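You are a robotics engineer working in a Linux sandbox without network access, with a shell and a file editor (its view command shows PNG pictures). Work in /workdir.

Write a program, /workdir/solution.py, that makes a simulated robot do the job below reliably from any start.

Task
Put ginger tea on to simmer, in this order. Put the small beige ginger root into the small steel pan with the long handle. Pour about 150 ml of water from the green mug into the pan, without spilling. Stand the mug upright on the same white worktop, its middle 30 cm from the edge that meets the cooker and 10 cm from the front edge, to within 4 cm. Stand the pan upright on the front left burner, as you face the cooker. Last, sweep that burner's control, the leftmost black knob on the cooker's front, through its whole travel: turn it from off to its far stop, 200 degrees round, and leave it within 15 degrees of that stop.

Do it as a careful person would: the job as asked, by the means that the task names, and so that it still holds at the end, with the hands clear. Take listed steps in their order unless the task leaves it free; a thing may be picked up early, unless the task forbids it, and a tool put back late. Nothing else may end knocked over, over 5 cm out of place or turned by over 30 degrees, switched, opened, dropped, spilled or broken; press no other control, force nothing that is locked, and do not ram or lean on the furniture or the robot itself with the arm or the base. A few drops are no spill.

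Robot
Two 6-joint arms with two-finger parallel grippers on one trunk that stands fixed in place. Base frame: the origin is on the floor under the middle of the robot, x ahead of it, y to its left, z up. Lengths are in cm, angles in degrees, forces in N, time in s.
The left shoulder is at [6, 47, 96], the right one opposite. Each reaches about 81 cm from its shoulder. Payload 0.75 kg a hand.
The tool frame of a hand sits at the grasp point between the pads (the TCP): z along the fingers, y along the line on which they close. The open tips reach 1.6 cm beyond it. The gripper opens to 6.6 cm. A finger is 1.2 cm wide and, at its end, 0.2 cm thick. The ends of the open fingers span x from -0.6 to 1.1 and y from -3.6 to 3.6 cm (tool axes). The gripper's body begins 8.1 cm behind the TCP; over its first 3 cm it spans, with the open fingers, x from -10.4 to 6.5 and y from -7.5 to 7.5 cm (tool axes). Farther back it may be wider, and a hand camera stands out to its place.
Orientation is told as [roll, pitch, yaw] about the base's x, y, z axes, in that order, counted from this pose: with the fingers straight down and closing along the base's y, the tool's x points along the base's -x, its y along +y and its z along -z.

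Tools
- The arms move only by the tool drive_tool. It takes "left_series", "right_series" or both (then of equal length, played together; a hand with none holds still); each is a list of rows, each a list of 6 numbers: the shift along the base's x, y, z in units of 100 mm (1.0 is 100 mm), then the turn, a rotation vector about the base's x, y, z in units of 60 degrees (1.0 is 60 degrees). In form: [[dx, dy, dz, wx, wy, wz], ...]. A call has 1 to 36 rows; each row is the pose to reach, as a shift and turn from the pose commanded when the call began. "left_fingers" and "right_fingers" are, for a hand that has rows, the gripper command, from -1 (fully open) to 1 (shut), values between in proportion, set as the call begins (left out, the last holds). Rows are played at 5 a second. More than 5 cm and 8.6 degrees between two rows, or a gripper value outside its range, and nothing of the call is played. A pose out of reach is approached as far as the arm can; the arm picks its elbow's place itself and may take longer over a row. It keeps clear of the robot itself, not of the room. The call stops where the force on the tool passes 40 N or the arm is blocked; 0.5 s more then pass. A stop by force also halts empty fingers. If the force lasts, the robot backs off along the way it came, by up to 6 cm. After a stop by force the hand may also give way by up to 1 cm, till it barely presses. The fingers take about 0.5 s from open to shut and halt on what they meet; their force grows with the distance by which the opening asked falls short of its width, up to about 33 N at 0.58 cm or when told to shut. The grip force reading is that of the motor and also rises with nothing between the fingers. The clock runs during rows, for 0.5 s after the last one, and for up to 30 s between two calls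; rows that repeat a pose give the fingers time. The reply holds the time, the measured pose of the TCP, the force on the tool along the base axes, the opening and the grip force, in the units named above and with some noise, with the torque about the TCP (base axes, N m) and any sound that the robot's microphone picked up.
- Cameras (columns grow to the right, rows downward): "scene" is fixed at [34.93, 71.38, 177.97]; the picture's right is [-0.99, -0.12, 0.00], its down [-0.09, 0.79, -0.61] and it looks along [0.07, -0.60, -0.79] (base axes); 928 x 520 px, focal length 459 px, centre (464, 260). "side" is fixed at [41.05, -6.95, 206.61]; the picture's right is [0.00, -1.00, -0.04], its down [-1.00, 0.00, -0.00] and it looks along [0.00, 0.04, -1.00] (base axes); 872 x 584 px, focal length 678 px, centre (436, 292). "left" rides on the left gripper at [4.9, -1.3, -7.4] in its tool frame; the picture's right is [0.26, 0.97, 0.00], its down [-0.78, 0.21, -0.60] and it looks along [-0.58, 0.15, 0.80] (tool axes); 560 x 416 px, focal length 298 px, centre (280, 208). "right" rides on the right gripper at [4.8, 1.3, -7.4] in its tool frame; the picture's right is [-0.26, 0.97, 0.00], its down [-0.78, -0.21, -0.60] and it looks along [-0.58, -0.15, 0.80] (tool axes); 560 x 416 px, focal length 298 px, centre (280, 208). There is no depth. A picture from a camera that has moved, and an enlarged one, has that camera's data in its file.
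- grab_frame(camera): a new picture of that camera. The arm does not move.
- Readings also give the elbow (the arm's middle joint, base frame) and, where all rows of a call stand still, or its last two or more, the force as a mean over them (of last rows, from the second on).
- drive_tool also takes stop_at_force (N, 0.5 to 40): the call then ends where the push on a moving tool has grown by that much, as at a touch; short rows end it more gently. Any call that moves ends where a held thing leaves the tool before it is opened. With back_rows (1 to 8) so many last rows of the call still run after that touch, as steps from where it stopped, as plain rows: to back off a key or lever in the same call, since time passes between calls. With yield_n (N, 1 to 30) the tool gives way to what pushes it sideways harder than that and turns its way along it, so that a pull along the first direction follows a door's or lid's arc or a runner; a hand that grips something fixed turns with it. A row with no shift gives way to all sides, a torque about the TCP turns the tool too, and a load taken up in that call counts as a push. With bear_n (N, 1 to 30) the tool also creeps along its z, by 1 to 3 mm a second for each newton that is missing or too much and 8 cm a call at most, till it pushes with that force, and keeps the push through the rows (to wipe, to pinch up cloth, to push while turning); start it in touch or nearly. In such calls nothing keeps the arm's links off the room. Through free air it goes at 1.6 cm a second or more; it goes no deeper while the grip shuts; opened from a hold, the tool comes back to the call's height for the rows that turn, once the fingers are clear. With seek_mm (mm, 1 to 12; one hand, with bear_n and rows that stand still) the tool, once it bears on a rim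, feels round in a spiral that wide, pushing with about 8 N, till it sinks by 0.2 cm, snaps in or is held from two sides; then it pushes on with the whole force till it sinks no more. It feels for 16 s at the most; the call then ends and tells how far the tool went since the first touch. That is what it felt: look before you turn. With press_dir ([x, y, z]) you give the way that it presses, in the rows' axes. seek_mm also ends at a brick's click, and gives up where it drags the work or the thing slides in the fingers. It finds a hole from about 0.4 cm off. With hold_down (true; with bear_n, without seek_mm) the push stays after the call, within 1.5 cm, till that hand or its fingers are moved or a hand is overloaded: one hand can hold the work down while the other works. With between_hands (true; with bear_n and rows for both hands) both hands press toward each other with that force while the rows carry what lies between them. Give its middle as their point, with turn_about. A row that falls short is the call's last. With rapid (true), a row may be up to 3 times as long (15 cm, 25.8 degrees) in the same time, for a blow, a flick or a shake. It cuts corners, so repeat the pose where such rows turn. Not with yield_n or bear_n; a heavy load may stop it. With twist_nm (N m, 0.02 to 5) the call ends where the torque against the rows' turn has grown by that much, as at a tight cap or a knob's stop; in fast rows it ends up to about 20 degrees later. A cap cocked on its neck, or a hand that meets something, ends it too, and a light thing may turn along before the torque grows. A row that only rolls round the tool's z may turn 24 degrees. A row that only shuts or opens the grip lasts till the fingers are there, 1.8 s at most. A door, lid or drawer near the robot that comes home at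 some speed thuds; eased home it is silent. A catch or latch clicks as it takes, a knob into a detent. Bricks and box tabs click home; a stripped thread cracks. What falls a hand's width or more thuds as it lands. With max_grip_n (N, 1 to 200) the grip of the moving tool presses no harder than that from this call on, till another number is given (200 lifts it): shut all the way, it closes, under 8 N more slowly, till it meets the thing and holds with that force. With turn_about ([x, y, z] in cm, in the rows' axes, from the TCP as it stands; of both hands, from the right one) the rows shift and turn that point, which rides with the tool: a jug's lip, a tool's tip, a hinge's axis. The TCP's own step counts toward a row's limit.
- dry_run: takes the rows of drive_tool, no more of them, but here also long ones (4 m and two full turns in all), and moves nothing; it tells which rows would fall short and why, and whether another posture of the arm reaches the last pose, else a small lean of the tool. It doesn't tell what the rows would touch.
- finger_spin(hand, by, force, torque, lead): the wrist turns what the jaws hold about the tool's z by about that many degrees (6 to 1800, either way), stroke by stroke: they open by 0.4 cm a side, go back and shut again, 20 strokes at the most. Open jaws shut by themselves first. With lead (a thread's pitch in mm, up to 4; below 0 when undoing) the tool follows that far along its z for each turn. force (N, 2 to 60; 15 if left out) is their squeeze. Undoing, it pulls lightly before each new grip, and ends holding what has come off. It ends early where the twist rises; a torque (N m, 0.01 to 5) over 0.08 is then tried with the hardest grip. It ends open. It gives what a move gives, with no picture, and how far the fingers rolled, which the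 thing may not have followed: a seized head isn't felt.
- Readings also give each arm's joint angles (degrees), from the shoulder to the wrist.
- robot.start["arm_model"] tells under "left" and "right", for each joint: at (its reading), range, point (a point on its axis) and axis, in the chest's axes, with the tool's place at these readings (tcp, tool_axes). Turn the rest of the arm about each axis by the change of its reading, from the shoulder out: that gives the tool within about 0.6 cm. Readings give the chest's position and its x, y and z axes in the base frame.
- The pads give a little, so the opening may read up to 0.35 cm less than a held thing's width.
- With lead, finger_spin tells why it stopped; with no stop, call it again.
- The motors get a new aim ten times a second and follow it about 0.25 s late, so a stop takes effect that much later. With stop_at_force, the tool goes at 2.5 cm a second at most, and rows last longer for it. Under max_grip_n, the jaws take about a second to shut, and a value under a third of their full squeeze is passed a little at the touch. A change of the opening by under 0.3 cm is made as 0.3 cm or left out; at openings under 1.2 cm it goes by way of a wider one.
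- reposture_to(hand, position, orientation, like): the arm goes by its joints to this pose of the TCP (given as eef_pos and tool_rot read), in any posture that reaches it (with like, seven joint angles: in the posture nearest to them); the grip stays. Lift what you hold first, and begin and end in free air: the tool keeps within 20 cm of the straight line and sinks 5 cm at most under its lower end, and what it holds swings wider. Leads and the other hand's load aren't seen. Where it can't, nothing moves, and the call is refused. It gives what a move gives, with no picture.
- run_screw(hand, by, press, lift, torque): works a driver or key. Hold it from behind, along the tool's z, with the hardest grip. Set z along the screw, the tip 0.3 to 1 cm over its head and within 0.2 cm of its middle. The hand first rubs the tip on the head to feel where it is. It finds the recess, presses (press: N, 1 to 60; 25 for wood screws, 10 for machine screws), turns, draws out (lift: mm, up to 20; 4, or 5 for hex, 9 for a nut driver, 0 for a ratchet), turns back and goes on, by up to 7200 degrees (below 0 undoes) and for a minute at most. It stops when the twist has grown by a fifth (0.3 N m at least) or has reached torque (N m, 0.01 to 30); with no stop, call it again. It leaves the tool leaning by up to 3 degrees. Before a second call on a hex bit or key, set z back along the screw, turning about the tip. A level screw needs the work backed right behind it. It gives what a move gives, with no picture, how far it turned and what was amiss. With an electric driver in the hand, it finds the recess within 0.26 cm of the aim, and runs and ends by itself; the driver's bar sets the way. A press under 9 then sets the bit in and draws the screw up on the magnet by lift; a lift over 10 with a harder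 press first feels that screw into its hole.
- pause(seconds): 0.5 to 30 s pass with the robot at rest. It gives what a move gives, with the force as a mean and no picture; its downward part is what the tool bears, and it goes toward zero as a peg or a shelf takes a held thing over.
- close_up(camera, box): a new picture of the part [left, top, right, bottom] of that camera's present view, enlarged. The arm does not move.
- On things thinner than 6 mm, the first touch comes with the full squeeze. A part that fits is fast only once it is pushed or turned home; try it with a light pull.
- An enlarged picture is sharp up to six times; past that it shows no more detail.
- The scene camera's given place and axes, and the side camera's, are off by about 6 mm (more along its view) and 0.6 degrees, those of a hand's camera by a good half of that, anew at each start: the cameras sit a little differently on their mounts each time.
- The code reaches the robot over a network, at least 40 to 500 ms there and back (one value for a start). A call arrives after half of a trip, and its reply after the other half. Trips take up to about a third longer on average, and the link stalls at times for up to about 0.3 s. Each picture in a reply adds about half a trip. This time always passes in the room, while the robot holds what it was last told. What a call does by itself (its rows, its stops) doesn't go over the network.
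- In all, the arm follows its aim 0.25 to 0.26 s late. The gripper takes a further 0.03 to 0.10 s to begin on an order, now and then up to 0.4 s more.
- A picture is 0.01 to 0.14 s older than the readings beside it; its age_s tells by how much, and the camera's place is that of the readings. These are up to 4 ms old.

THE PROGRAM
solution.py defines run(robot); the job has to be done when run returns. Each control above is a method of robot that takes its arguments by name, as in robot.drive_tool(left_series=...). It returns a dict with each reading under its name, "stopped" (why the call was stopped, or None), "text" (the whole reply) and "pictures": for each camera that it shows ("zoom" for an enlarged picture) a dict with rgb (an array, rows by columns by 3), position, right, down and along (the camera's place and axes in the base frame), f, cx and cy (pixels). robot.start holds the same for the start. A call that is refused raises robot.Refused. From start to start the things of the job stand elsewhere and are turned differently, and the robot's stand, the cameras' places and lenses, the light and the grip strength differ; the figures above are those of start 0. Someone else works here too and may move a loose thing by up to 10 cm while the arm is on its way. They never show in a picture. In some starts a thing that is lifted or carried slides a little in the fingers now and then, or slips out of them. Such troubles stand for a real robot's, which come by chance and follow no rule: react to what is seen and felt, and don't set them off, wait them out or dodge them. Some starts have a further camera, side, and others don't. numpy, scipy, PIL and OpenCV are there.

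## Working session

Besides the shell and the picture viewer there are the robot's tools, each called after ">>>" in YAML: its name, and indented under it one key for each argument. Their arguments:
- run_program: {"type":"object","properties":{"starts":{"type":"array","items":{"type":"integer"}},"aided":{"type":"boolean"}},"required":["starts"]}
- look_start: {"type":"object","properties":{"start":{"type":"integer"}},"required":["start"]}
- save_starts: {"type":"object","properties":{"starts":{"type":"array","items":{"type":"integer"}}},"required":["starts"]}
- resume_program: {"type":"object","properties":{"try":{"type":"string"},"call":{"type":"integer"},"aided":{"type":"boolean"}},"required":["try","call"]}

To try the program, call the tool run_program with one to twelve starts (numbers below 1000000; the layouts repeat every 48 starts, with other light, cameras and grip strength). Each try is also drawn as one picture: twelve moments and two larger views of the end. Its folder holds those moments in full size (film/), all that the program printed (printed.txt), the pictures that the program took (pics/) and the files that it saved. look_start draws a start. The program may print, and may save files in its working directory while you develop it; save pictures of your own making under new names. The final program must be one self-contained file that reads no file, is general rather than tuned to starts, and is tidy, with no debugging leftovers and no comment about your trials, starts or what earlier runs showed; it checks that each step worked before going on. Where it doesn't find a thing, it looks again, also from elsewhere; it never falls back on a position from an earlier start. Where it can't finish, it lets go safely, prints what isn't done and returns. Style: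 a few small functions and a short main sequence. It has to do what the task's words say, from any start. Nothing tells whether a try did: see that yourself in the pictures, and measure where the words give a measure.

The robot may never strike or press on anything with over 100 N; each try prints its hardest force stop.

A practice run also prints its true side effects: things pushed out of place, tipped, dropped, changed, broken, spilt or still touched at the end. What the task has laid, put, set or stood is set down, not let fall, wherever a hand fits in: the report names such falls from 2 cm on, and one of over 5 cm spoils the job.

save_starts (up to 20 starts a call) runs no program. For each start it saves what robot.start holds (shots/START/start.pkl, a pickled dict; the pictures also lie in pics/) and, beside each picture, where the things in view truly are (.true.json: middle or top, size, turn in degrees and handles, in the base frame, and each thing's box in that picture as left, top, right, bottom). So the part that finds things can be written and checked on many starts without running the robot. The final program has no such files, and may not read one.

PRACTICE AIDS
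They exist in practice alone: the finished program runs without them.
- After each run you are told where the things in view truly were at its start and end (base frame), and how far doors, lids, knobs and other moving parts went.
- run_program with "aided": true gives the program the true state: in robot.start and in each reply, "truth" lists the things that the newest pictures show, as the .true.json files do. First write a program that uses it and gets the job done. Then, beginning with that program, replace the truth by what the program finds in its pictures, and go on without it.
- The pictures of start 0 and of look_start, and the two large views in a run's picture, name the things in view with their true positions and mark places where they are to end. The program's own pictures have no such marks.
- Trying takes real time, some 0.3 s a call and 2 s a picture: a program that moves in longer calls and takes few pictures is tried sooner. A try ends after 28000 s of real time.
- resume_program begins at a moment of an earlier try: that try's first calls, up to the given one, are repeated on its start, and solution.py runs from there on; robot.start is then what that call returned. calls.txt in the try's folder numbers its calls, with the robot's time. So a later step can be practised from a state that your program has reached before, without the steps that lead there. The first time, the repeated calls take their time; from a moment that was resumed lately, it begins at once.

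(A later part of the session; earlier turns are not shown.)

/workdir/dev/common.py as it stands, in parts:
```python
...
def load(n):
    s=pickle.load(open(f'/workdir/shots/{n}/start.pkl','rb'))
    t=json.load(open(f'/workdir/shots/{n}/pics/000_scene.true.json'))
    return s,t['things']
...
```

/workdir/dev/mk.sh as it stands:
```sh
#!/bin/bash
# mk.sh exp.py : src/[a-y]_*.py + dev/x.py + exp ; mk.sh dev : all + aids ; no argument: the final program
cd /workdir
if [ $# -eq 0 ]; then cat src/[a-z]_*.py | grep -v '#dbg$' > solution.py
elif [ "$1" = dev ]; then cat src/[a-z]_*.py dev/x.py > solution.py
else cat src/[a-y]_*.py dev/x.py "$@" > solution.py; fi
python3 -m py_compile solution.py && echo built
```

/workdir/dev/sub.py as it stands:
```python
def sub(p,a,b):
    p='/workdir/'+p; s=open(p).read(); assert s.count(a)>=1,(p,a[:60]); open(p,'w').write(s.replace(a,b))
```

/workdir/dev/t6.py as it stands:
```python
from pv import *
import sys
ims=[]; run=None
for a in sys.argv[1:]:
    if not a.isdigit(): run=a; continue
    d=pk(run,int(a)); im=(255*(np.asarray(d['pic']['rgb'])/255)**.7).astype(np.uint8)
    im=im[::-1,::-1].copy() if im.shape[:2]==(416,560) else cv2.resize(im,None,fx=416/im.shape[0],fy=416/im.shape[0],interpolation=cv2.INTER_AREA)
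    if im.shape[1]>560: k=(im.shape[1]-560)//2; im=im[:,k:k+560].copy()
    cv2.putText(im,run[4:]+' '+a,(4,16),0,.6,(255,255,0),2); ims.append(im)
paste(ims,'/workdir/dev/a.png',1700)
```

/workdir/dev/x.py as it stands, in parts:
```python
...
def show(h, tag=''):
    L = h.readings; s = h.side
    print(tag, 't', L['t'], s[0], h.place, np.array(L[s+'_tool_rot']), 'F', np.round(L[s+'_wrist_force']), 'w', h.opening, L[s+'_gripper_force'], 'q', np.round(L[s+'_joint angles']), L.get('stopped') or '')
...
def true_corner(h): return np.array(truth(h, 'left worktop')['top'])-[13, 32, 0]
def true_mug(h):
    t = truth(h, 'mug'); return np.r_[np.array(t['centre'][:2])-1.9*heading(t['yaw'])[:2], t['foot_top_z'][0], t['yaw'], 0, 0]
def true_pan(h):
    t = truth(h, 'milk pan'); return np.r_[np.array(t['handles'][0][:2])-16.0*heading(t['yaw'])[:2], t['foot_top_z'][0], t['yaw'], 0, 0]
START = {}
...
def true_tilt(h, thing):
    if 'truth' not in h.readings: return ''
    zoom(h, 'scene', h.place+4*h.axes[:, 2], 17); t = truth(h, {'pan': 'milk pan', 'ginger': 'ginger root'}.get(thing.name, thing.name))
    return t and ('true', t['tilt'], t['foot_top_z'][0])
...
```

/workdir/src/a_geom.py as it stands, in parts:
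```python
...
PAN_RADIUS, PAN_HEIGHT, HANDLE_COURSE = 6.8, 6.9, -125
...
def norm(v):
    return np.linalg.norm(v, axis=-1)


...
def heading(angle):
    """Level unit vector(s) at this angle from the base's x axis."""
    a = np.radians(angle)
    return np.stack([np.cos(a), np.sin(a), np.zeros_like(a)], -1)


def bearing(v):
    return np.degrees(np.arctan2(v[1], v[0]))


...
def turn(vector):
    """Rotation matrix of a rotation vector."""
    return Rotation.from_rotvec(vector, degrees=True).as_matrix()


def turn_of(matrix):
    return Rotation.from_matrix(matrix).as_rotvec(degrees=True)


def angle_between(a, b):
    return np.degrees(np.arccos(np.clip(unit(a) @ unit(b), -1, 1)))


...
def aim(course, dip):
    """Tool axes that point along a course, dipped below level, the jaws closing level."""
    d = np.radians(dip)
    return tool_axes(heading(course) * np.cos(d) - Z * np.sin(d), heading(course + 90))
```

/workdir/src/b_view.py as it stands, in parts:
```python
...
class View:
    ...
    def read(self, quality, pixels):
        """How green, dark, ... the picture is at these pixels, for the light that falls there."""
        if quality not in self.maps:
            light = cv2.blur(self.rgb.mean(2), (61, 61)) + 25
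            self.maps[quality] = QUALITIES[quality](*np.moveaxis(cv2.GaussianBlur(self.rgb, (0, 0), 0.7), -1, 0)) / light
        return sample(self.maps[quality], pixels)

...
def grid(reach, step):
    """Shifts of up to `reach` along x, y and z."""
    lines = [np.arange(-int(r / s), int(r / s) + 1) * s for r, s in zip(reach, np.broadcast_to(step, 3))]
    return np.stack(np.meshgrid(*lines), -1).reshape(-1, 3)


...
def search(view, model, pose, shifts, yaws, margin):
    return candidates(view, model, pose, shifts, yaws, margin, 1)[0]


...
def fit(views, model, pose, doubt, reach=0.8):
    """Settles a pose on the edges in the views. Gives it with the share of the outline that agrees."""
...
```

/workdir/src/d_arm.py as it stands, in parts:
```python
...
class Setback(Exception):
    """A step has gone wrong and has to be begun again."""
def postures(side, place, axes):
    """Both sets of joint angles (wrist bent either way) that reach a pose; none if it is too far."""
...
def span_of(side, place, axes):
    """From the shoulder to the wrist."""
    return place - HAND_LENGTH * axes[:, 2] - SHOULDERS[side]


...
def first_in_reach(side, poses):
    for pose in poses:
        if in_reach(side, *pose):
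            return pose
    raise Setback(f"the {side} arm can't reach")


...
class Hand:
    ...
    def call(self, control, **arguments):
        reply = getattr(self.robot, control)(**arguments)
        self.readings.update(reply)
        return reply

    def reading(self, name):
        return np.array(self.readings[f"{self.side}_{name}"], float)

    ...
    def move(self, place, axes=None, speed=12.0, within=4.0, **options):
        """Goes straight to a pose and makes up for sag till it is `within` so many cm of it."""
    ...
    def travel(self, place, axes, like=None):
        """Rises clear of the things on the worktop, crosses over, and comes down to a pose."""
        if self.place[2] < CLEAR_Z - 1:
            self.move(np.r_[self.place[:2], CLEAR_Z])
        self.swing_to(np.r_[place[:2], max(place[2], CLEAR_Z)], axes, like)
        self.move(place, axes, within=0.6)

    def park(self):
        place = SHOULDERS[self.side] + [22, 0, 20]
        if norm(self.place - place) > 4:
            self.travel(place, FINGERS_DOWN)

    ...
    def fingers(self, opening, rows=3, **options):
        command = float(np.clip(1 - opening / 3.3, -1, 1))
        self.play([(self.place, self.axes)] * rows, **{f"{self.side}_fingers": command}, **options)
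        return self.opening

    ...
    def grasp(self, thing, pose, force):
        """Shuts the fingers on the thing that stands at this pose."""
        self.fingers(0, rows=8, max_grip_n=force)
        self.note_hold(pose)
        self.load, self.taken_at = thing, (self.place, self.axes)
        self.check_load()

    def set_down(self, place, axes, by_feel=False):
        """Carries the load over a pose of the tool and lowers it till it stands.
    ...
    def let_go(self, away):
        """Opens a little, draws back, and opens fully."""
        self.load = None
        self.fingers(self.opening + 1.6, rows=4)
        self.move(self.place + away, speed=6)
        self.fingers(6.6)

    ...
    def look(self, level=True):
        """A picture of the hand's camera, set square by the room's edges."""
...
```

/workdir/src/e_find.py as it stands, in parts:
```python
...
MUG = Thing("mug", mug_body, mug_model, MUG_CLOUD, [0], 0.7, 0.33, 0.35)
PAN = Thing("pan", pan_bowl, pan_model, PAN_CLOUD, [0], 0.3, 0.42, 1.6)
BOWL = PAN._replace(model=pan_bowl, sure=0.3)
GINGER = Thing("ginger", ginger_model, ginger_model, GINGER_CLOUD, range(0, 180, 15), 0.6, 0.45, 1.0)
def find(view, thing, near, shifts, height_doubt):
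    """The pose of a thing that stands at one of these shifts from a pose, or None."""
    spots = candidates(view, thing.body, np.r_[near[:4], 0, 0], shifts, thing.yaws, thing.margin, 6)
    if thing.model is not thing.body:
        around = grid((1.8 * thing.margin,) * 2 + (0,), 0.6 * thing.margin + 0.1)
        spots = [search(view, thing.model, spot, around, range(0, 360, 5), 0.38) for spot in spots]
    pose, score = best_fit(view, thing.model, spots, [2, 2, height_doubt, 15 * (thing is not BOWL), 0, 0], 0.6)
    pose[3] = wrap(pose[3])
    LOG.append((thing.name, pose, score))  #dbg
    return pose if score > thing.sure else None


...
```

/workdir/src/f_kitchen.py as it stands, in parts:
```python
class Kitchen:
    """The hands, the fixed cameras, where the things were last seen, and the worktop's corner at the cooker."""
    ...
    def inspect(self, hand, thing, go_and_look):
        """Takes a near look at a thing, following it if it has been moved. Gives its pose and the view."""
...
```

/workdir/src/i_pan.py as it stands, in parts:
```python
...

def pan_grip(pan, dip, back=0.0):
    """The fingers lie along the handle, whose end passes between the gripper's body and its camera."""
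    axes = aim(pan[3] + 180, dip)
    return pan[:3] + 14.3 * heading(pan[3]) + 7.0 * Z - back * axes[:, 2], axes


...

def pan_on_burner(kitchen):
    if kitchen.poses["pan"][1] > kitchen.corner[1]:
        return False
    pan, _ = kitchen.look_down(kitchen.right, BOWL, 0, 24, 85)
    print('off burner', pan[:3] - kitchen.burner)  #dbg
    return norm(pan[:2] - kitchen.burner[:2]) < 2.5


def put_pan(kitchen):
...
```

View /workdir/dev/a.png

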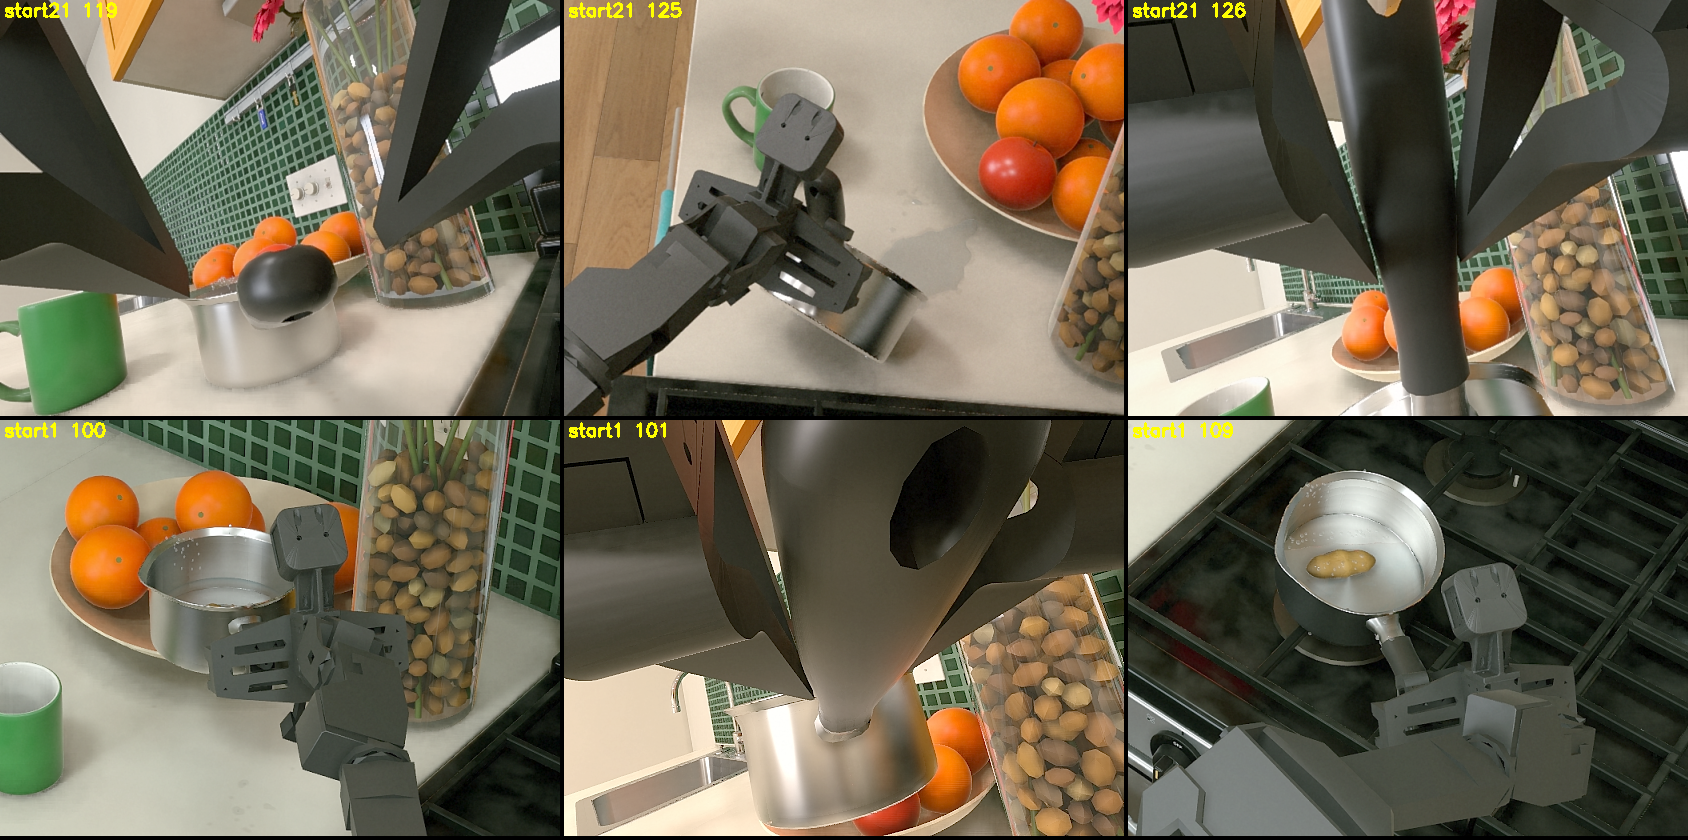

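```bash
cd /workdir; python3 - <<'E'
import pickle,glob
seen=set()
for f in sorted(glob.glob('/workdir/runs/027_start1/p[0-9]*.pkl')):
    for t in pickle.load(open(f,'rb'))['state']['truth']:
        if t['name'] not in seen and any(k in t['name'] for k in ('grate','cooker','hob','ring','pan')): seen.add(t['name']); print({k:v for k,v in t.items() if k!='box'})
E
grep -n "grab_frame" runs/027_start21/calls.txt | sed -n 18,32p | tr '\n' ' '; sed -n 104,120p runs/027_start21/calls.txt | tr '\n' ' '; echo; sed -n 80,92p runs/027_start1/calls.txt | tr '\n' ' '
```

```text
{'name': 'milk pan', 'centre': [51.9, 1.9, 96.3], 'size': [28.8, 14.5, 9.8], 'yaw': -125.0, 'tilt': 0, 'foot_top_z': [91.4, 101.2], 'handles': [[47.3, -5.3, 99.0]]}
{'name': 'front left ring', 'top': [46.5, -26.5, 94.6], 'size': [17.0, 17.0], 'yaw': -90.0}
{'name': 'right hob grate', 'centre': [58.2, -64.6, 92.7], 'size': [34.7, 51.5, 3.8], 'yaw': -90.0, 'tilt': 0, 'foot_top_z': [90.8, 94.6]}
{'name': 'left hob grate', 'centre': [58.2, -29.4, 92.7], 'size': [34.7, 51.5, 3.8], 'yaw': -90.0, 'tilt': 0, 'foot_top_z': [90.8, 94.6]}
92:92 166.2 s grab_frame 95:95 171.8 s grab_frame 99:99 178.0 s grab_frame 102:102 183.2 s grab_frame 106:106 188.9 s grab_frame 112:112 199.3 s grab_frame 115:115 203.6 s grab_frame 119:119 211.0 s grab_frame 126:126 225.8 s grab_frame 155:155 283.1 s grab_frame 185:185 338.3 s grab_frame 189:189 344.7 s grab_frame 191:191 347.2 s grab_frame 195:195 352.8 s grab_frame 198:198 357.6 s grab_frame 104 187.2 s reposture_to 105 188.5 s drive_tool 106 188.9 s grab_frame 107 191.1 s close_up 108 194.0 s reposture_to 109 195.4 s drive_tool 110 197.4 s reposture_to 111 198.9 s drive_tool 112 199.3 s grab_frame 113 201.8 s reposture_to 114 203.1 s drive_tool 115 203.6 s grab_frame 116 207.0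 s drive_tool 117 209.0 s drive_tool 118 210.6 s drive_tool 119 211.0 s grab_frame 120 213.5 s drive_tool 
80 133.8 s drive_tool 81 134.1 s grab_frame 82 135.9 s close_up 83 138.4 s reposture_to 84 139.6 s drive_tool 85 141.3 s reposture_to 86 142.4 s drive_tool 87 142.7 s grab_frame 88 144.9 s reposture_to 89 146.1 s drive_tool 90 146.4 s grab_frame 91 149.5 s drive_tool 92 151.3 s drive_tool 
```

```bash
cd /workdir; python3 - <<'E'
s=open('src/i_pan.py').read()
a=s.index('def pan_grip'); b=s.index('def pan_on_burner')
s=s[:a]+'''def pan_grip(pan, dip, back=0.0, roll=90):
    """One finger lies along the top of the handle and one under it, so that the pan can't swing down."""
    axes = aim(pan[3] + 180, dip)
    return pan[:3] + 15.5 * heading(pan[3]) + 7.3 * Z - back * axes[:, 2], axes @ turn(Z * roll)


def take_pan(kitchen):
    """The hand dips more than the handle slopes, so that its body clears the cooker's grate."""
    hand = kitchen.right

    def go_and_look(pan):
        hand.travel(*first_in_reach(hand.side, (pan_grip(pan, dip, 11, roll=0) for dip in (50, 45, 40, 35))))
        return hand.look()

    pan, _ = kitchen.inspect(hand, PAN, go_and_look)
    hand.move(*pan_grip(pan, 32, 11), speed=14)
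    hand.move(*pan_grip(pan, 27, 6), speed=6, within=0.4)
    show(hand, 'near')  #dbg
    view = hand.look()
    seen = search(view, pan_handle_end_on, pan, grid((1.5, 1.5, 1.5), 0.3), [0], 0.2)
    seen, score = fit([view], pan_handle_end_on, seen, [0.5, 0.5, 0.5, 0, 0, 0], 0.4)
    print('handle', seen[:3] - pan[:3], round(score, 2), turn_of(hand.skew))  #dbg
    if score < 0.15:
        raise Setback("the pan's handle isn't before the fingers")
    hand.move(*pan_grip(seen, 27, 2), speed=5, within=0.4)
    hand.move(*pan_grip(seen, 27), speed=3)
    print('at handle', hand.place - pan_grip(seen, 27)[0], hand.reading('wrist_force')); hand.look(False)  #dbg
    hand.grasp(PAN, seen, 200)
    show(hand, 'grip'); print(true_tilt(hand, PAN)); hand.look(False)  #dbg


def stand_pan(kitchen):
    """The pan hangs a little nose down from the fingers; it comes level again as it is lowered."""
    hand, goal = kitchen.right, np.r_[kitchen.burner, HANDLE_COURSE, 0, 0]
    hand.move(hand.place + 13 * Z, speed=5, within=1.5)
    show(hand, 'lifted'); print(true_tilt(hand, PAN)); hand.look(False)  #dbg
    place, axes = pan_grip(goal, 17)
    hand.move(place + 9 * Z, axes, speed=8, within=1); show(hand, 'above'); print(true_tilt(hand, PAN)); hand.look(); print(turn_of(hand.skew))  #dbg
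    hand.set_down(*pan_grip(goal, 17))
    print('down', true_tilt(hand, PAN)); hand.look(False)  #dbg
    kitchen.poses["pan"] = goal
    hand.let_go(-10 * hand.axes[:, 2])


'''+s[b:]
open('src/i_pan.py','w').write(s)
E
sed -i 's/PAN = Thing("pan", pan_bowl, pan_model, PAN_CLOUD, \[0\], 0.3, 0.42, 1.6)/PAN = Thing("pan", pan_bowl, pan_model, PAN_CLOUD, [0], 0.3, 0.42, 1.0)/' src/e_find.py
cat > dev/t11.py <<'E'
from pv import *
np.set_printoptions(precision=0,suppress=True,linewidth=200)
for C in [(31,-19),(31,-9),(31,-4),(31,1),(31,6),(36,-14),(36,1),(36,6),(41,-9)]:
    pan=np.r_[C[0]+25.5,C[1]+16.8,91.4,-125,0,0]; b=np.r_[C[0]+15.5,C[1]-17.5,94.6,-125,0,0]
    print(C)
    for nm,(p,a) in (('look',pan_grip(pan,50,11,0)),('near',pan_grip(pan,27,6)),('grip',pan_grip(pan,27)),('lift',(pan_grip(pan,27)[0]+13*Z,pan_grip(pan,27)[1])),('burner',pan_grip(b,17)),('off',pan_grip(b,17,10))):
        q=postures('right',p,a); print(' ',nm,round(norm(span_of('right',p,a))),q[0][4:] if q else None,end='')
    print()
E
cd dev; python3 t11.py
```

```text
(31, -19)
  look 43 [ 23.  48. -38.]  near 34 [ 92.  27. -17.]  grip 38 [100.  23. -24.]  lift 44 [51. 30. 30.]  burner 30 [ 73.  84. -38.]  off 33 [ 62. 101. -38.]
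(31, -9)
  look 48 [ 13.  47. -20.]  near 39 [ 93.  14. -10.]  grip 43 [ 97.  12. -13.]  lift 49 [31. 24. 55.]  burner 25 [ 85.  69. -36.]  off 26 [ 70.  90. -33.]
(31, -4)
  look 51 [  8.  48. -13.]  near 42 [82.  9.  3.]  grip 47 [77.  8.  9.]  lift 52 [19. 25. 68.]  burner 24 [ 93.  58. -35.]  off 24 [ 75.  82. -29.]
(31, 1)
  look 54 [ 4. 52. -7.]  near 46 [49.  7. 39.]  grip 50 [35.  8. 53.]  lift 55 [ 9. 29. 80.]  burner 24 [103.  48. -37.]  off 22 [ 81.  70. -24.]
(31, 6)
  look 57 [ 1. 58. -2.]  near 50 [ 9.  9. 80.]  grip 54 [ 6. 13. 84.]  lift 58 [ 2. 36. 88.]  burner 25 [115.  38. -42.]  off 21 [ 88.  54. -22.]
(36, -14)
  look 49 [ 20.  50. -32.]  near 41 [85. 23. -8.]  grip 44 [87. 21. -8.]  lift 49 [43. 31. 40.]  burner 31 [ 81.  73. -35.]  off 32 [ 70.  90. -33.]
(36, 1)
  look 57 [  7.  58. -11.]  near 49 [48. 12. 38.]  grip 54 [35. 14. 52.]  lift 58 [14. 36. 74.]  burner 28 [102.  49. -37.]  off 26 [ 85.  65. -27.]
(36, 6)
  look 60 [ 4. 68. -6.]  near 53 [23. 14. 65.]  grip 57 [15. 20. 74.]  lift 61 None  burner 29 [111.  41. -40.]  off 25 [ 91.  53. -26.]
(41, -9)
  look 55 [ 17.  56. -27.]  near 47 [71. 22.  9.]  grip 51 [65. 21. 16.]  lift 56 [33. 36. 52.]  burner 34 [ 88.  64. -33.]  off 33 [ 77.  79. -30.]
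```

```bash
cd /workdir; cat > dev/e14.py <<'E'
def resumed(robot):
    robot.start.setdefault('pictures', {})
    K = Kitchen(robot); K.cameras = ['scene']
    r = K.left.call('grab_frame', camera='scene'); START['pictures'] = dict(r['pictures'])
    K.corner = true_corner(K.left); K.poses['pan'] = true_pan(K.left); K.poses['mug'] = true_mug(K.left)
    return K
def run(robot):
    K = resumed(robot); H = K.right
    put_pan(K)
    H.park()
E
dev/mk.sh dev/e14.py
```

```text
built
```

>>> resume_program:
  try: "027_start21"
  call: 109
  aided: true

```text
start 21: the program crashed; ended at 247 s after 31 calls; force stops 2, the hardest at 40 N; side effects: milk pan is still touched; ginger does not stay where it was left; milk pan does not stay where it was left; picture: runs/028_start21/film.png
truly, at the start (base frame, cm): ginger root middle [38.3, 11.3, 92.4], turned -90.0 degrees; milk pan middle [56.9, 16.9, 96.3], turned -125.0 degrees; mug middle [43.4, 27.9, 96.1], turned 150.0 degrees; left worktop top [49.0, 38.0, 91.4], turned -90.0 degrees; front left ring top [51.5, -11.5, 94.6], turned -90.0 degrees; front left knob middle [31.8, -7.9, 85.3], turned to 0.0 degrees (shut 0.0, open 200.0); back right knob middle [31.8, -45.0, 85.3], turned to 0.0 degrees (shut 0.0, open 200.0); front right knob middle [31.8, -56.1, 85.3], turned to 0.0 degrees (shut 0.0, open 200.0); burner cap middle [51.5, -52.5, 92.7], turned -90.0 degrees; right hob grate middle [63.2, -49.6, 92.7], turned -90.0 degrees; back left knob middle [31.8, -19.0, 85.3], turned to 0.0 degrees (shut 0.0, open 200.0)
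truly, at the end (base frame, cm): ginger root middle [60.3, 23.4, 94.5], turned -23.0 degrees; milk pan middle [55.0, 14.8, 101.9], turned -125.0 degrees; mug middle [46.5, 36.7, 96.1], turned 167.0 degrees; left worktop top [49.0, 38.0, 91.4], turned -90.0 degrees; front left ring top [51.5, -11.5, 94.6], turned -90.0 degrees; front left knob middle [31.8, -7.9, 85.3], turned to 0.0 degrees (shut 0.0, open 200.0); burner cap middle [51.5, -11.5, 92.7], turned -90.0 degrees; tall glass vase middle [79.5, 14.8, 110.6], turned -90.0 degrees; apple middle [70.5, 30.2, 97.5], turned -104.0 degrees; left hob grate middle [63.2, -14.4, 92.7], turned -90.0 degrees; pink gerbera middle [76.2, 13.6, 115.6], turned -90.0 degrees; orange middle [77.4, 27.7, 97.7], turned -91.0 degrees; burner cap middle [76.5, -11.5, 92.7], turned -90.0 degrees; pink gerbera middle [76.4, 18.8, 115.3], turned -90.0 degrees; orange middle [73.3, 37.4, 98.3], turned -51.0 degrees; cream gerbera middle [78.7, 10.1, 115.6], turned -90.0 degrees
truly, parts that move: front left knob turns from 0 (shut) to 200 (open) degrees: 0 at the start, 0 to 0 on the way, 0 at the end; back right knob turns from 0 (shut) to 200 (open) degrees: 0 at the start, 0 to 0 on the way, 0 at the end; front right knob turns from 0 (shut) to 200 (open) degrees: 0 at the start, 0 to 0 on the way, 0 at the end; back left knob turns from 0 (shut) to 200 (open) degrees: 0 at the start, 0 to 0 on the way, 0 at the end; utensil drawer slides from 0 (shut) to 400 (open) mm: 0 at the start, 0 to 0 on the way, 0 at the end
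burner [ 15.25 -18.     0.2 ] [0.75] [-0.65 -0.3   1.24]
inspect pan [  61.51   22.6    91.44 -124.41] 0.41 [-0.33 -0.2   1.63]
locate [('pan', array([  61.52,   22.36,   91.4 , -124.98]), 0.6)]
inspect pan [  61.55   22.74   91.44 -124.22] 0.43 [-0.33 -0.22  1.67]
near t 228.0 r [ 49.79   5.38 101.42] [ 62.9  -1.4 -33.4] F [-15. -12.   0.] w 6.59 0.1 q [48. 34.  0. 70. 28. 15. 57.] 
handle [-1.09 -0.11  0.49] 0.44 [-0.53 -0.6   1.68]
at handle [ 0.01 -0.02 -0.04] [-18.6 -21.7  -1.9]
grip t 236.2 r [51.79 10.02 99.64] [ 63.5  -0.8 -32.9] F [-11.  -9.  -0.] w 2.27 33.2 q [50. 46.  0. 52. 20. 20. 67.] 
('true', 1, 91.4)
SHORT t: 241.5
left_eef_pos: [27.64, 47.09, 116.03]
left_tool_rot: [2.7, -1.0, -1.1]
left_wrist_force: [2.7, 0.5, 0.2]
left_ft_torque: [-0.04, -0.03, -0.01]
left_grip_width: 6.59
left_gripper_force: 0.2
lef
STOP stopped in row 3 (right hand): the force on the tool passed its limit at 40
STOP stopped in row 4 (right hand): the force on the tool passed its limit at 40
Traceback (most recent call last):
  File "solution.py", line 1272, in run
    put_pan(K)
    ~~~~~~~^^^
  File "solution.py", line 1147, in put_pan
    stand_pan(kitchen)
    ~~~~~~~~~^^^^^^^^^
  File "solution.py", line 1122, in stand_pan
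    hand.move(hand.place + 13 * Z, speed=5, within=1.5)
    ~~~~~~~~~^^^^^^^^^^^^^^^^^^^^^^^^^^^^^^^^^^^^^^^^^^
  File "solution.py", line 610, in move
    raise Setback(f"the {self.side} arm is blocked")
<run_path>.Setback: the right arm is blocked
```

```bash
cd /workdir; ls runs/028_start21/*.pkl | xargs -n1 basename | tr '\n' ' '; tail -8 runs/028_start21/calls.txt; ls runs/028_start21/film; python3 dev/t6.py 028_start21 $(ls runs/028_start21/p*.pkl | tail -7 | xargs -n1 basename | sed 's/p0*//;s/.pkl//')
```

```text
p001.pkl p004.pkl p009.pkl p013.pkl p014.pkl p017.pkl p021.pkl p024.pkl p026.pkl p027.pkl 133 233.2 s grab_frame
134 236.2 s drive_tool
135 236.6 s close_up
136 237.3 s grab_frame
137 241.5 s drive_tool
138 244.1 s drive_tool
139 245.5 s drive_tool
140 247.2 s drive_tool
00_0s.png
01_17s.png
02_38s.png
03_56s.png
04_74s.png
05_94s.png
06_109s.png
07_129s.png
08_156s.png
09_187s.png
10_214s.png
11_247s.png
```

View /workdir/dev/a.png

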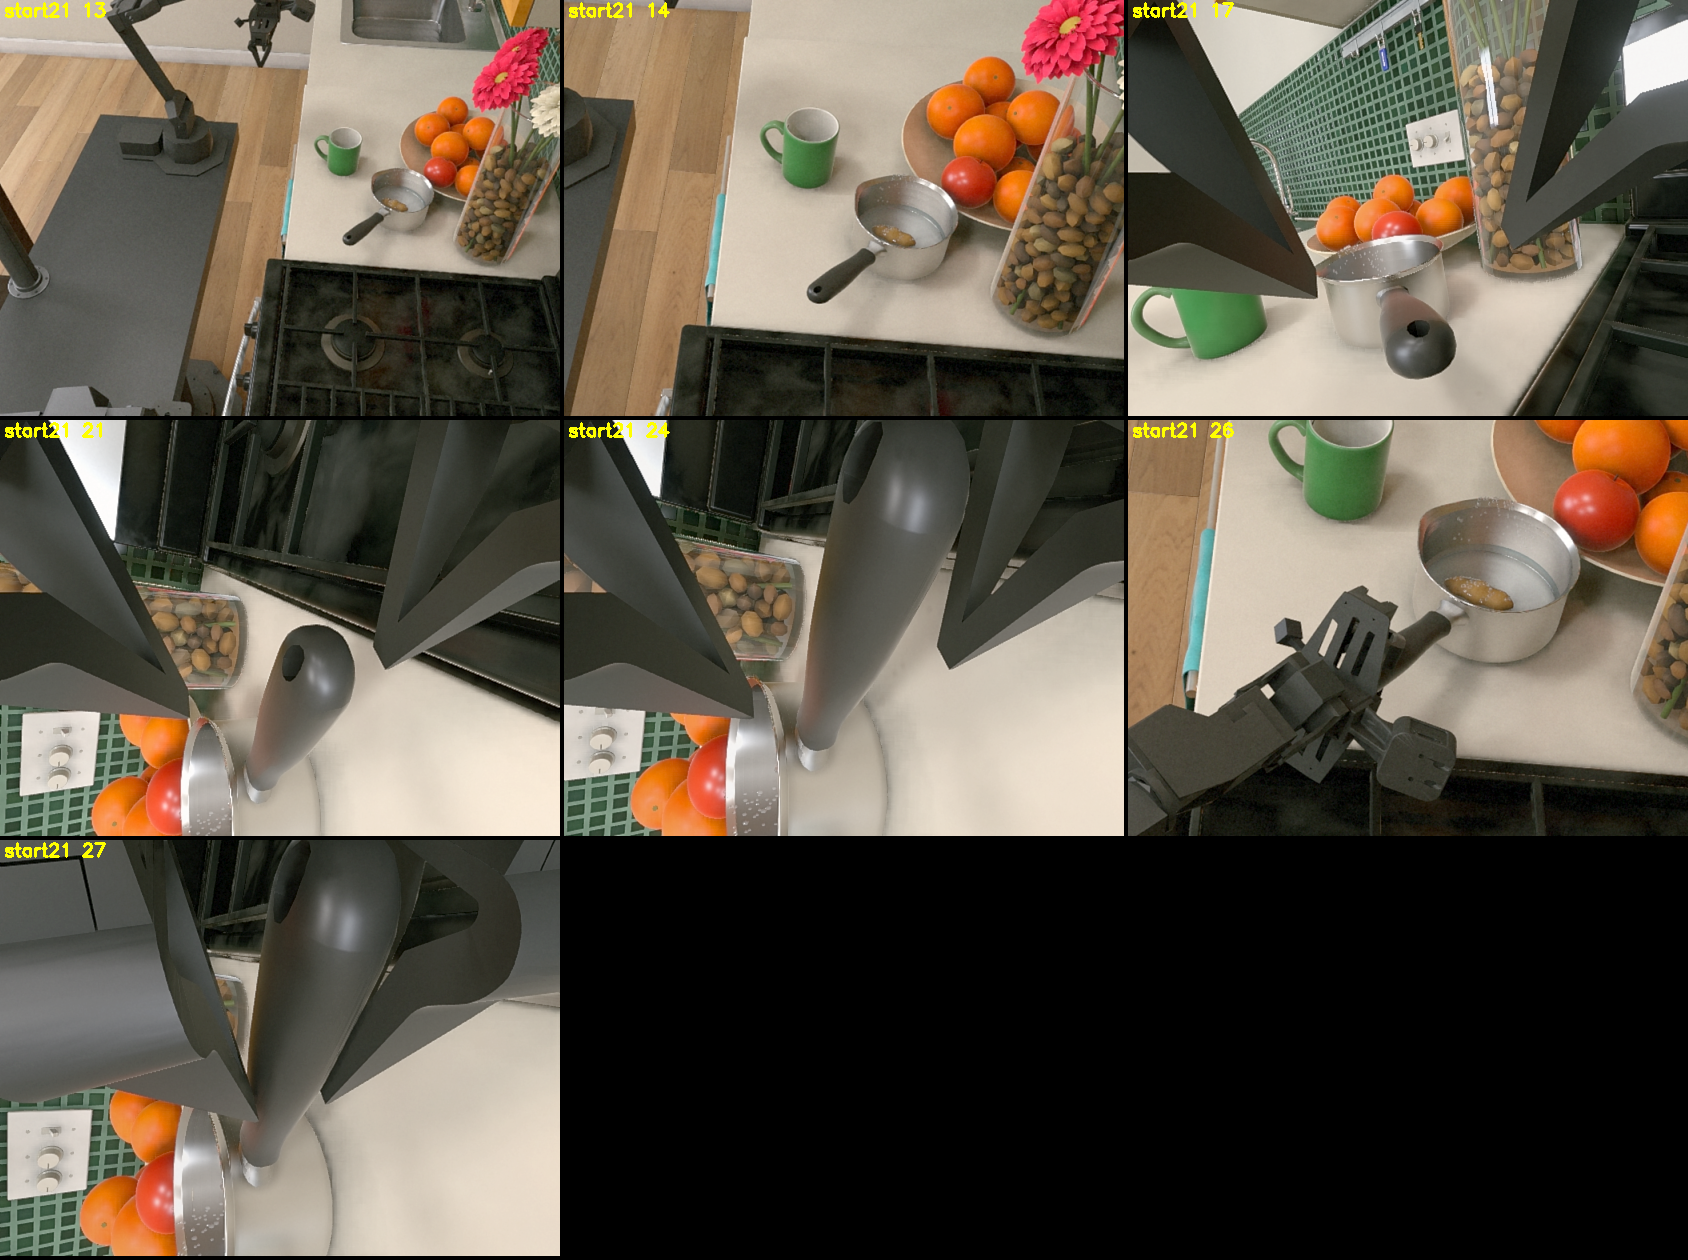

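```bash
cd /workdir; cat > dev/e15.py <<'E'
def resumed(robot):
    robot.start.setdefault('pictures', {})
    K = Kitchen(robot); K.cameras = ['scene']
    r = K.left.call('grab_frame', camera='scene'); START['pictures'] = dict(r['pictures'])
    K.corner = true_corner(K.left); K.poses['pan'] = true_pan(K.left); K.poses['mug'] = true_mug(K.left)
    return K
def run(robot):
    K = resumed(robot); H = K.right; pan = K.poses['pan']
    p0, a0 = H.place, H.axes; back = -heading(bearing(a0[:, 2])); side = np.cross(Z, back)
    for dz, b, up in ((4, 1, 6), (8, 3, 12), (12, 5, 12)):
        H.move(p0 + dz * Z + b * back, turn(side * up) @ a0, speed=5); show(H, 'lift'); print(H.place - p0, 'dip', angle_between(Z, H.axes[:, 2]) - 90, true_tilt(H, PAN), H.reading('ft_torque')); H.look(); print(turn_of(H.skew)); H.skew = np.eye(3)
    goal = np.r_[K.corner + [15.5, -17.5, 3.2], -125, 0, 0]
    place, axes = pan_grip(goal, 15)
    for dz in (9, 4, 2, 1, 0, -1):
        H.move(place + dz * Z, axes, speed=8 if dz > 5 else 4, within=.6 if dz > 1.5 else 4); show(H, 'down'); print(H.place - place, 'dip', angle_between(Z, H.axes[:, 2]) - 90, true_tilt(H, PAN)); H.look(); print(turn_of(H.skew)); H.skew = np.eye(3)
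    H.let_go(-10 * H.axes[:, 2])
E
dev/mk.sh dev/e15.py
```

```text
built
```

>>> resume_program:
  try: "028_start21"
  call: 136
  aided: true

```text
start 21: the program crashed; ended at 247 s after 6 calls; force stops 2, the hardest at 40 N; side effects: milk pan is still touched; picture: runs/029_start21/film.png
truly, at the start (base frame, cm): ginger root middle [38.3, 11.3, 92.4], turned -90.0 degrees; milk pan middle [56.9, 16.9, 96.3], turned -125.0 degrees; mug middle [43.4, 27.9, 96.1], turned 150.0 degrees; left worktop top [49.0, 38.0, 91.4], turned -90.0 degrees; front left ring top [51.5, -11.5, 94.6], turned -90.0 degrees; front left knob middle [31.8, -7.9, 85.3], turned to 0.0 degrees (shut 0.0, open 200.0); back right knob middle [31.8, -45.0, 85.3], turned to 0.0 degrees (shut 0.0, open 200.0); front right knob middle [31.8, -56.1, 85.3], turned to 0.0 degrees (shut 0.0, open 200.0); burner cap middle [51.5, -52.5, 92.7], turned -90.0 degrees; right hob grate middle [63.2, -49.6, 92.7], turned -90.0 degrees; back left knob middle [31.8, -19.0, 85.3], turned to 0.0 degrees (shut 0.0, open 200.0)
truly, at the end (base frame, cm): ginger root middle [59.3, 21.5, 93.5], turned -23.0 degrees; milk pan middle [55.7, 15.4, 97.5], turned -125.0 degrees; mug middle [46.5, 36.7, 96.1], turned 167.0 degrees; left worktop top [49.0, 38.0, 91.4], turned -90.0 degrees; front left ring top [51.5, -11.5, 94.6], turned -90.0 degrees; front left knob middle [31.8, -7.9, 85.3], turned to 0.0 degrees (shut 0.0, open 200.0); burner cap middle [51.5, -11.5, 92.7], turned -90.0 degrees; left hob grate middle [63.2, -14.4, 92.7], turned -90.0 degrees; apple middle [70.5, 30.2, 97.5], turned -104.0 degrees; tall glass vase middle [79.5, 14.8, 110.6], turned -90.0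 degrees; orange middle [77.4, 27.7, 97.7], turned -91.0 degrees; burner cap middle [76.5, -11.5, 92.7], turned -90.0 degrees; orange middle [73.3, 37.4, 98.3], turned -51.0 degrees; back left knob middle [31.8, -19.0, 85.3], turned to 0.0 degrees (shut 0.0, open 200.0); pink gerbera middle [76.2, 13.6, 115.6], turned -90.0 degrees; utensil drawer middle [57.4, 38.4, 77.4], slid to 0.0 (shut 0.0, open 40.0)
truly, parts that move: front left knob turns from 0 (shut) to 200 (open) degrees: 0 at the start, 0 to 0 on the way, 0 at the end; back right knob turns from 0 (shut) to 200 (open) degrees: 0 at the start, 0 to 0 on the way, 0 at the end; front right knob turns from 0 (shut) to 200 (open) degrees: 0 at the start, 0 to 0 on the way, 0 at the end; back left knob turns from 0 (shut) to 200 (open) degrees: 0 at the start, 0 to 0 on the way, 0 at the end; utensil drawer slides from 0 (shut) to 400 (open) mm: 0 at the start, 0 to 0 on the way, 0 at the end
lift t 240.3 r [51.26  9.62 99.92] [ 65.9  -0.7 -32.7] F [22. 22. -5.] w 2.11 33.2 q [50. 43.  0. 58. 28. 15. 59.] 
[-0.52 -0.44  0.25] dip 24.098087265489596 ('true', 2, 91.3) [-0.17  0.08  0.16]
[-0.21 -0.38  1.78]
STOP stopped in row 7 (right hand): the force on the tool passed its limit at 40
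STOP stopped in row 7 (right hand): the force on the tool passed its limit at 40
Traceback (most recent call last):
  File "solution.py", line 1274, in run
    H.move(p0 + dz * Z + b * back, turn(side * up) @ a0, speed=5); show(H, 'lift'); print(H.place - p0, 'dip', angle_between(Z, H.axes[:, 2]) - 90, true_tilt(H, PAN), H.reading('ft_torque')); H.look(); print(turn_of(H.skew)); H.skew = np.eye(3)
    ~~~~~~^^^^^^^^^^^^^^^^^^^^^^^^^^^^^^^^^^^^^^^^^^^^^^^^^^^^^^^
  File "solution.py", line 610, in move
    raise Setback(f"the {self.side} arm is blocked")
<run_path>.Setback: the right arm is blocked
```

```bash
cd /workdir; cat > dev/e15.py <<'E'
def resumed(robot):
    robot.start.setdefault('pictures', {})
    K = Kitchen(robot); K.cameras = ['scene']
    r = K.left.call('grab_frame', camera='scene'); START['pictures'] = dict(r['pictures'])
    K.corner = true_corner(K.left); K.poses['pan'] = true_pan(K.left); K.poses['mug'] = true_mug(K.left)
    return K
def st(H, p0, tag):
    print(tag, H.place - p0, 'dip', round(angle_between(Z, H.axes[:, 2]) - 90, 1), 'str', round(norm(span_of('right', H.place, H.axes)), 1), 'F', H.reading('wrist_force').round(), 'q6', H.reading('joint angles')[4:6].round(), H.opening, true_tilt(H, PAN))
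def run(robot):
    K = resumed(robot); H = K.right; pan = K.poses['pan']
    p0, a0 = H.place, H.axes; back = -heading(bearing(a0[:, 2])); side = np.cross(Z, back)
    st(H, p0, 'start')
    for dz, b, up in ((.5, 3, 0), (.5, 3, 0), (3, 1, 0), (3, 1, 0), (3, 1, 4), (3, 1, 4), (3, 2, 4), (3, 2, 0)):
        H.move(H.place + dz * Z + b * back, turn(side * up) @ H.axes, speed=5, within=20); st(H, p0, 'lift')
    H.look(); print(turn_of(H.skew)); H.skew = np.eye(3)
    goal = np.r_[K.corner + [15.5, -17.5, 3.2], -125, 0, 0]
    place, axes = pan_grip(goal, 15)
    for dz in (9, 4, 2, 1, 0, -1):
        H.move(place + dz * Z, axes, speed=8 if dz > 5 else 4, within=.6 if dz > 1.5 else 4); st(H, place, 'down')
        if dz in (4, 0): H.look(); print(turn_of(H.skew)); H.skew = np.eye(3)
    H.let_go(-10 * H.axes[:, 2])
E
dev/mk.sh dev/e15.py
```

```text
built
```

>>> resume_program:
  try: "028_start21"
  call: 136
  aided: true

```text
start 21: the program ran to its end; ended at 291 s after 38 calls; force stops 0; side effects: none; picture: runs/030_start21/film.png
truly, at the start (base frame, cm): ginger root middle [38.3, 11.3, 92.4], turned -90.0 degrees; milk pan middle [56.9, 16.9, 96.3], turned -125.0 degrees; mug middle [43.4, 27.9, 96.1], turned 150.0 degrees; left worktop top [49.0, 38.0, 91.4], turned -90.0 degrees; front left ring top [51.5, -11.5, 94.6], turned -90.0 degrees; front left knob middle [31.8, -7.9, 85.3], turned to 0.0 degrees (shut 0.0, open 200.0); back right knob middle [31.8, -45.0, 85.3], turned to 0.0 degrees (shut 0.0, open 200.0); front right knob middle [31.8, -56.1, 85.3], turned to 0.0 degrees (shut 0.0, open 200.0); burner cap middle [51.5, -52.5, 92.7], turned -90.0 degrees; right hob grate middle [63.2, -49.6, 92.7], turned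 -90.0 degrees; back left knob middle [31.8, -19.0, 85.3], turned to 0.0 degrees (shut 0.0, open 200.0)
truly, at the end (base frame, cm): ginger root middle [51.3, -11.4, 96.1], turned -22.0 degrees; milk pan middle [48.7, -17.8, 99.5], turned -120.0 degrees; mug middle [46.5, 36.7, 96.1], turned 167.0 degrees; left worktop top [49.0, 38.0, 91.4], turned -90.0 degrees; front left ring top [51.5, -11.5, 94.6], turned -90.0 degrees; front left knob middle [31.8, -7.9, 85.3], turned to 0.0 degrees (shut 0.0, open 200.0); back right knob middle [31.8, -45.0, 85.3], turned to 0.0 degrees (shut 0.0, open 200.0); back left knob middle [31.8, -19.0, 85.3], turned to 0.0 degrees (shut 0.0, open 200.0); burner cap middle [51.5, -52.5, 92.7], turned -90.0 degrees; burner cap middle [51.5, -11.5, 92.7], turned -90.0 degrees; right hob grate middle [63.2, -49.6, 92.7], turned -90.0 degrees; left hob grate middle [63.2, -14.3, 92.7], turned -90.0 degrees
truly, parts that move: front left knob turns from 0 (shut) to 200 (open) degrees: 0 at the start, 0 to 0 on the way, 0 at the end; back right knob turns from 0 (shut) to 200 (open) degrees: 0 at the start, 0 to 0 on the way, 0 at the end; front right knob turns from 0 (shut) to 200 (open) degrees: 0 at the start, 0 to 0 on the way, 0 at the end; back left knob turns from 0 (shut) to 200 (open) degrees: 0 at the start, 0 to 0 on the way, 0 at the end; utensil drawer slides from 0 (shut) to 400 (open) mm: 0 at the start, 0 to 0 on the way, 0 at the end
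start [0. 0. 0.] dip 26.4 str 56.7 F [-9. -8.  0.] q6 [20. 20.] 2.27 ('true', 1, 91.4)
lift [-1.63 -2.07  0.1 ] dip 26.6 str 54.2 F [18. 18.  2.] q6 [26. 15.] 2.24 ('true', 1, 91.3)
lift [-3.32 -4.62  0.36] dip 27.0 str 51.5 F [15. 15.  1.] q6 [36. 12.] 2.24 ('true', 2, 91.3)
lift [-3.76 -5.42  1.72] dip 28.7 str 51.4 F [16. 16. -4.] q6 [28. 15.] 2.13 ('true', 6, 91.2)
lift [-4.37 -6.24  3.51] dip 30.1 str 51.3 F [  4.   6. -10.] q6 [23. 19.] 2.05 ('true', 11, 91.2)
lift [-4.76 -6.82  5.62] dip 27.3 str 50.7 F [20. 20. -5.] q6 [29. 18.] 2.05 ('true', 16, 91.2)
lift [-5.07 -7.51  8.77] dip 23.3 str 50.2 F [16. 17. -6.] q6 [35. 16.] 2.08 ('true', 13, 95.5)
lift [-6.13 -8.97 11.97] dip 18.9 str 48.9 F [18. 18. -4.] q6 [46. 14.] 2.08 ('true', 10, 100.1)
lift [ -7.1  -10.56  15.22] dip 18.6 str 48.8 F [13. 14. -6.] q6 [37. 16.] 2.08 ('true', 9, 103.4)
[-0.58 -0.54  1.54]
down [-0.14 -0.06  8.93] dip 14.9 str 33.0 F [-5. -4. -4.] q6 [92. 38.] 2.08 ('true', 6, 101.0)
down [0.04 0.03 4.14] dip 15.2 str 30.5 F [-0.  2. -0.] q6 [104.  39.] 2.08 ('true', 6, 95.9)
[-0.51 -0.84  1.8 ]
down [-0.13  0.16  2.26] dip 15.1 str 29.7 F [1. 2. 4.] q6 [108.  41.] 2.08 ('true', 6, 94.2)
down [ 0.05 -0.01  1.3 ] dip 14.2 str 29.1 F [1. 1. 4.] q6 [112.  43.] 2.05 ('true', 3, 94.4)
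down [ 0.04 -0.09  0.38] dip 14.5 str 28.6 F [ 2. -2.  5.] q6 [115.  42.] 2.0 ('true', 0, 94.5)
[-0.83 -0.73  1.45]
down [ 0.07  0.11 -0.21] dip 13.7 str 28.4 F [-2. -1. 10.] q6 [117.  44.] 2.0 ('true', 2, 93.8)
```

```bash
cd /workdir; python3 - <<'E'
import sys; sys.path.insert(0,'dev')
from sub import sub
s=open('src/i_pan.py').read()
a=s.index('def take_pan'); b=s.index('def pan_on_burner')
s=s[:a]+'''def take_pan(kitchen):
    """The hand dips more than the handle slopes, so that its body clears the cooker's grate."""
    hand = kitchen.right

    def go_and_look(pan):
        hand.travel(*first_in_reach(hand.side, (pan_grip(pan, dip, 12, roll=0) for dip in (50, 45, 40, 35, 30))))
        return hand.look()

    pan, _ = kitchen.inspect(hand, PAN, go_and_look)
    hand.move(*pan_grip(pan, 34, 11), speed=14)
    hand.move(*pan_grip(pan, 27, 6), speed=6, within=0.4)
    show(hand, 'near')  #dbg
    view = hand.look()
    seen = search(view, pan_handle_end_on, pan, grid((1.8, 1.8, 1.5), 0.3), [0], 0.2)
    seen, score = fit([view], pan_handle_end_on, seen, [0.5, 0.5, 0.5, 0, 0, 0], 0.4)
    print('handle', seen[:3] - pan[:3], round(score, 2), turn_of(hand.skew))  #dbg
    if score < 0.2:
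        raise Setback("the pan's handle isn't before the fingers")
    hand.move(*pan_grip(seen, 27, 2), speed=5, within=0.4)
    hand.move(*pan_grip(seen, 27), speed=3)
    print('at handle', hand.place - pan_grip(seen, 27)[0], hand.reading('wrist_force'))  #dbg
    hand.grasp(PAN, seen, 200)
    show(hand, 'grip'); print(true_tilt(hand, PAN))  #dbg


def lift_pan(hand):
    """A stretched arm can't lift the pan, so it slides it nearer first."""
    back = -heading(bearing(hand.axes[:, 2]))
    too_far = norm(span_of(hand.side, hand.place, hand.axes)) - 50.5
    if too_far > 0:
        hand.move(hand.place + too_far * back + Z, speed=4)
        hand.taken_at = hand.place, hand.axes
    hand.move(hand.place + 6 * Z + 1.5 * back, speed=5, within=8)
    hand.move(hand.place + 10 * Z + 3 * back, turn(np.cross(Z, back) * 12) @ hand.axes, speed=6, within=3)
    show(hand, 'lifted'); print(true_tilt(hand, PAN))  #dbg


def stand_pan(kitchen):
    """The pan hangs a little nose down from the fingers; it comes level again as it is lowered."""
    hand, goal = kitchen.right, np.r_[kitchen.burner, HANDLE_COURSE, 0, 0]
    place, axes = pan_grip(goal, 15)
    hand.set_down(place + 0.4 * Z, axes)
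    print('down', true_tilt(hand, PAN))  #dbg
    kitchen.poses["pan"] = goal
    hand.let_go(-10 * hand.axes[:, 2])


'''+s[b:]
s=s.replace('''        take_pan(kitchen)
        stand_pan''','''        take_pan(kitchen)
        lift_pan(kitchen.right)
        stand_pan''')
open('src/i_pan.py','w').write(s)
sub('src/d_arm.py','''        """Opens a little, draws back, and opens fully."""
        self.load = None
        self.fingers(self.opening + 1.6, rows=4)
''','''        """Opens as far as the load needs, draws back, and opens fully."""
        slack, self.load = 5 if self.load is PAN else 1.6, None
        self.fingers(self.opening + slack, rows=4)
''')
sub('src/e_find.py','''    return pose if score > thing.sure else None
''','''    return pose if score > thing.sure * (0.75 if height_doubt else 1) else None
''')
sub('src/e_find.py','BOWL = PAN._replace(model=pan_bowl, sure=0.3)','BOWL = PAN._replace(model=pan_bowl, sure=0.38)')
E
dev/mk.sh dev
```

```text
built
```

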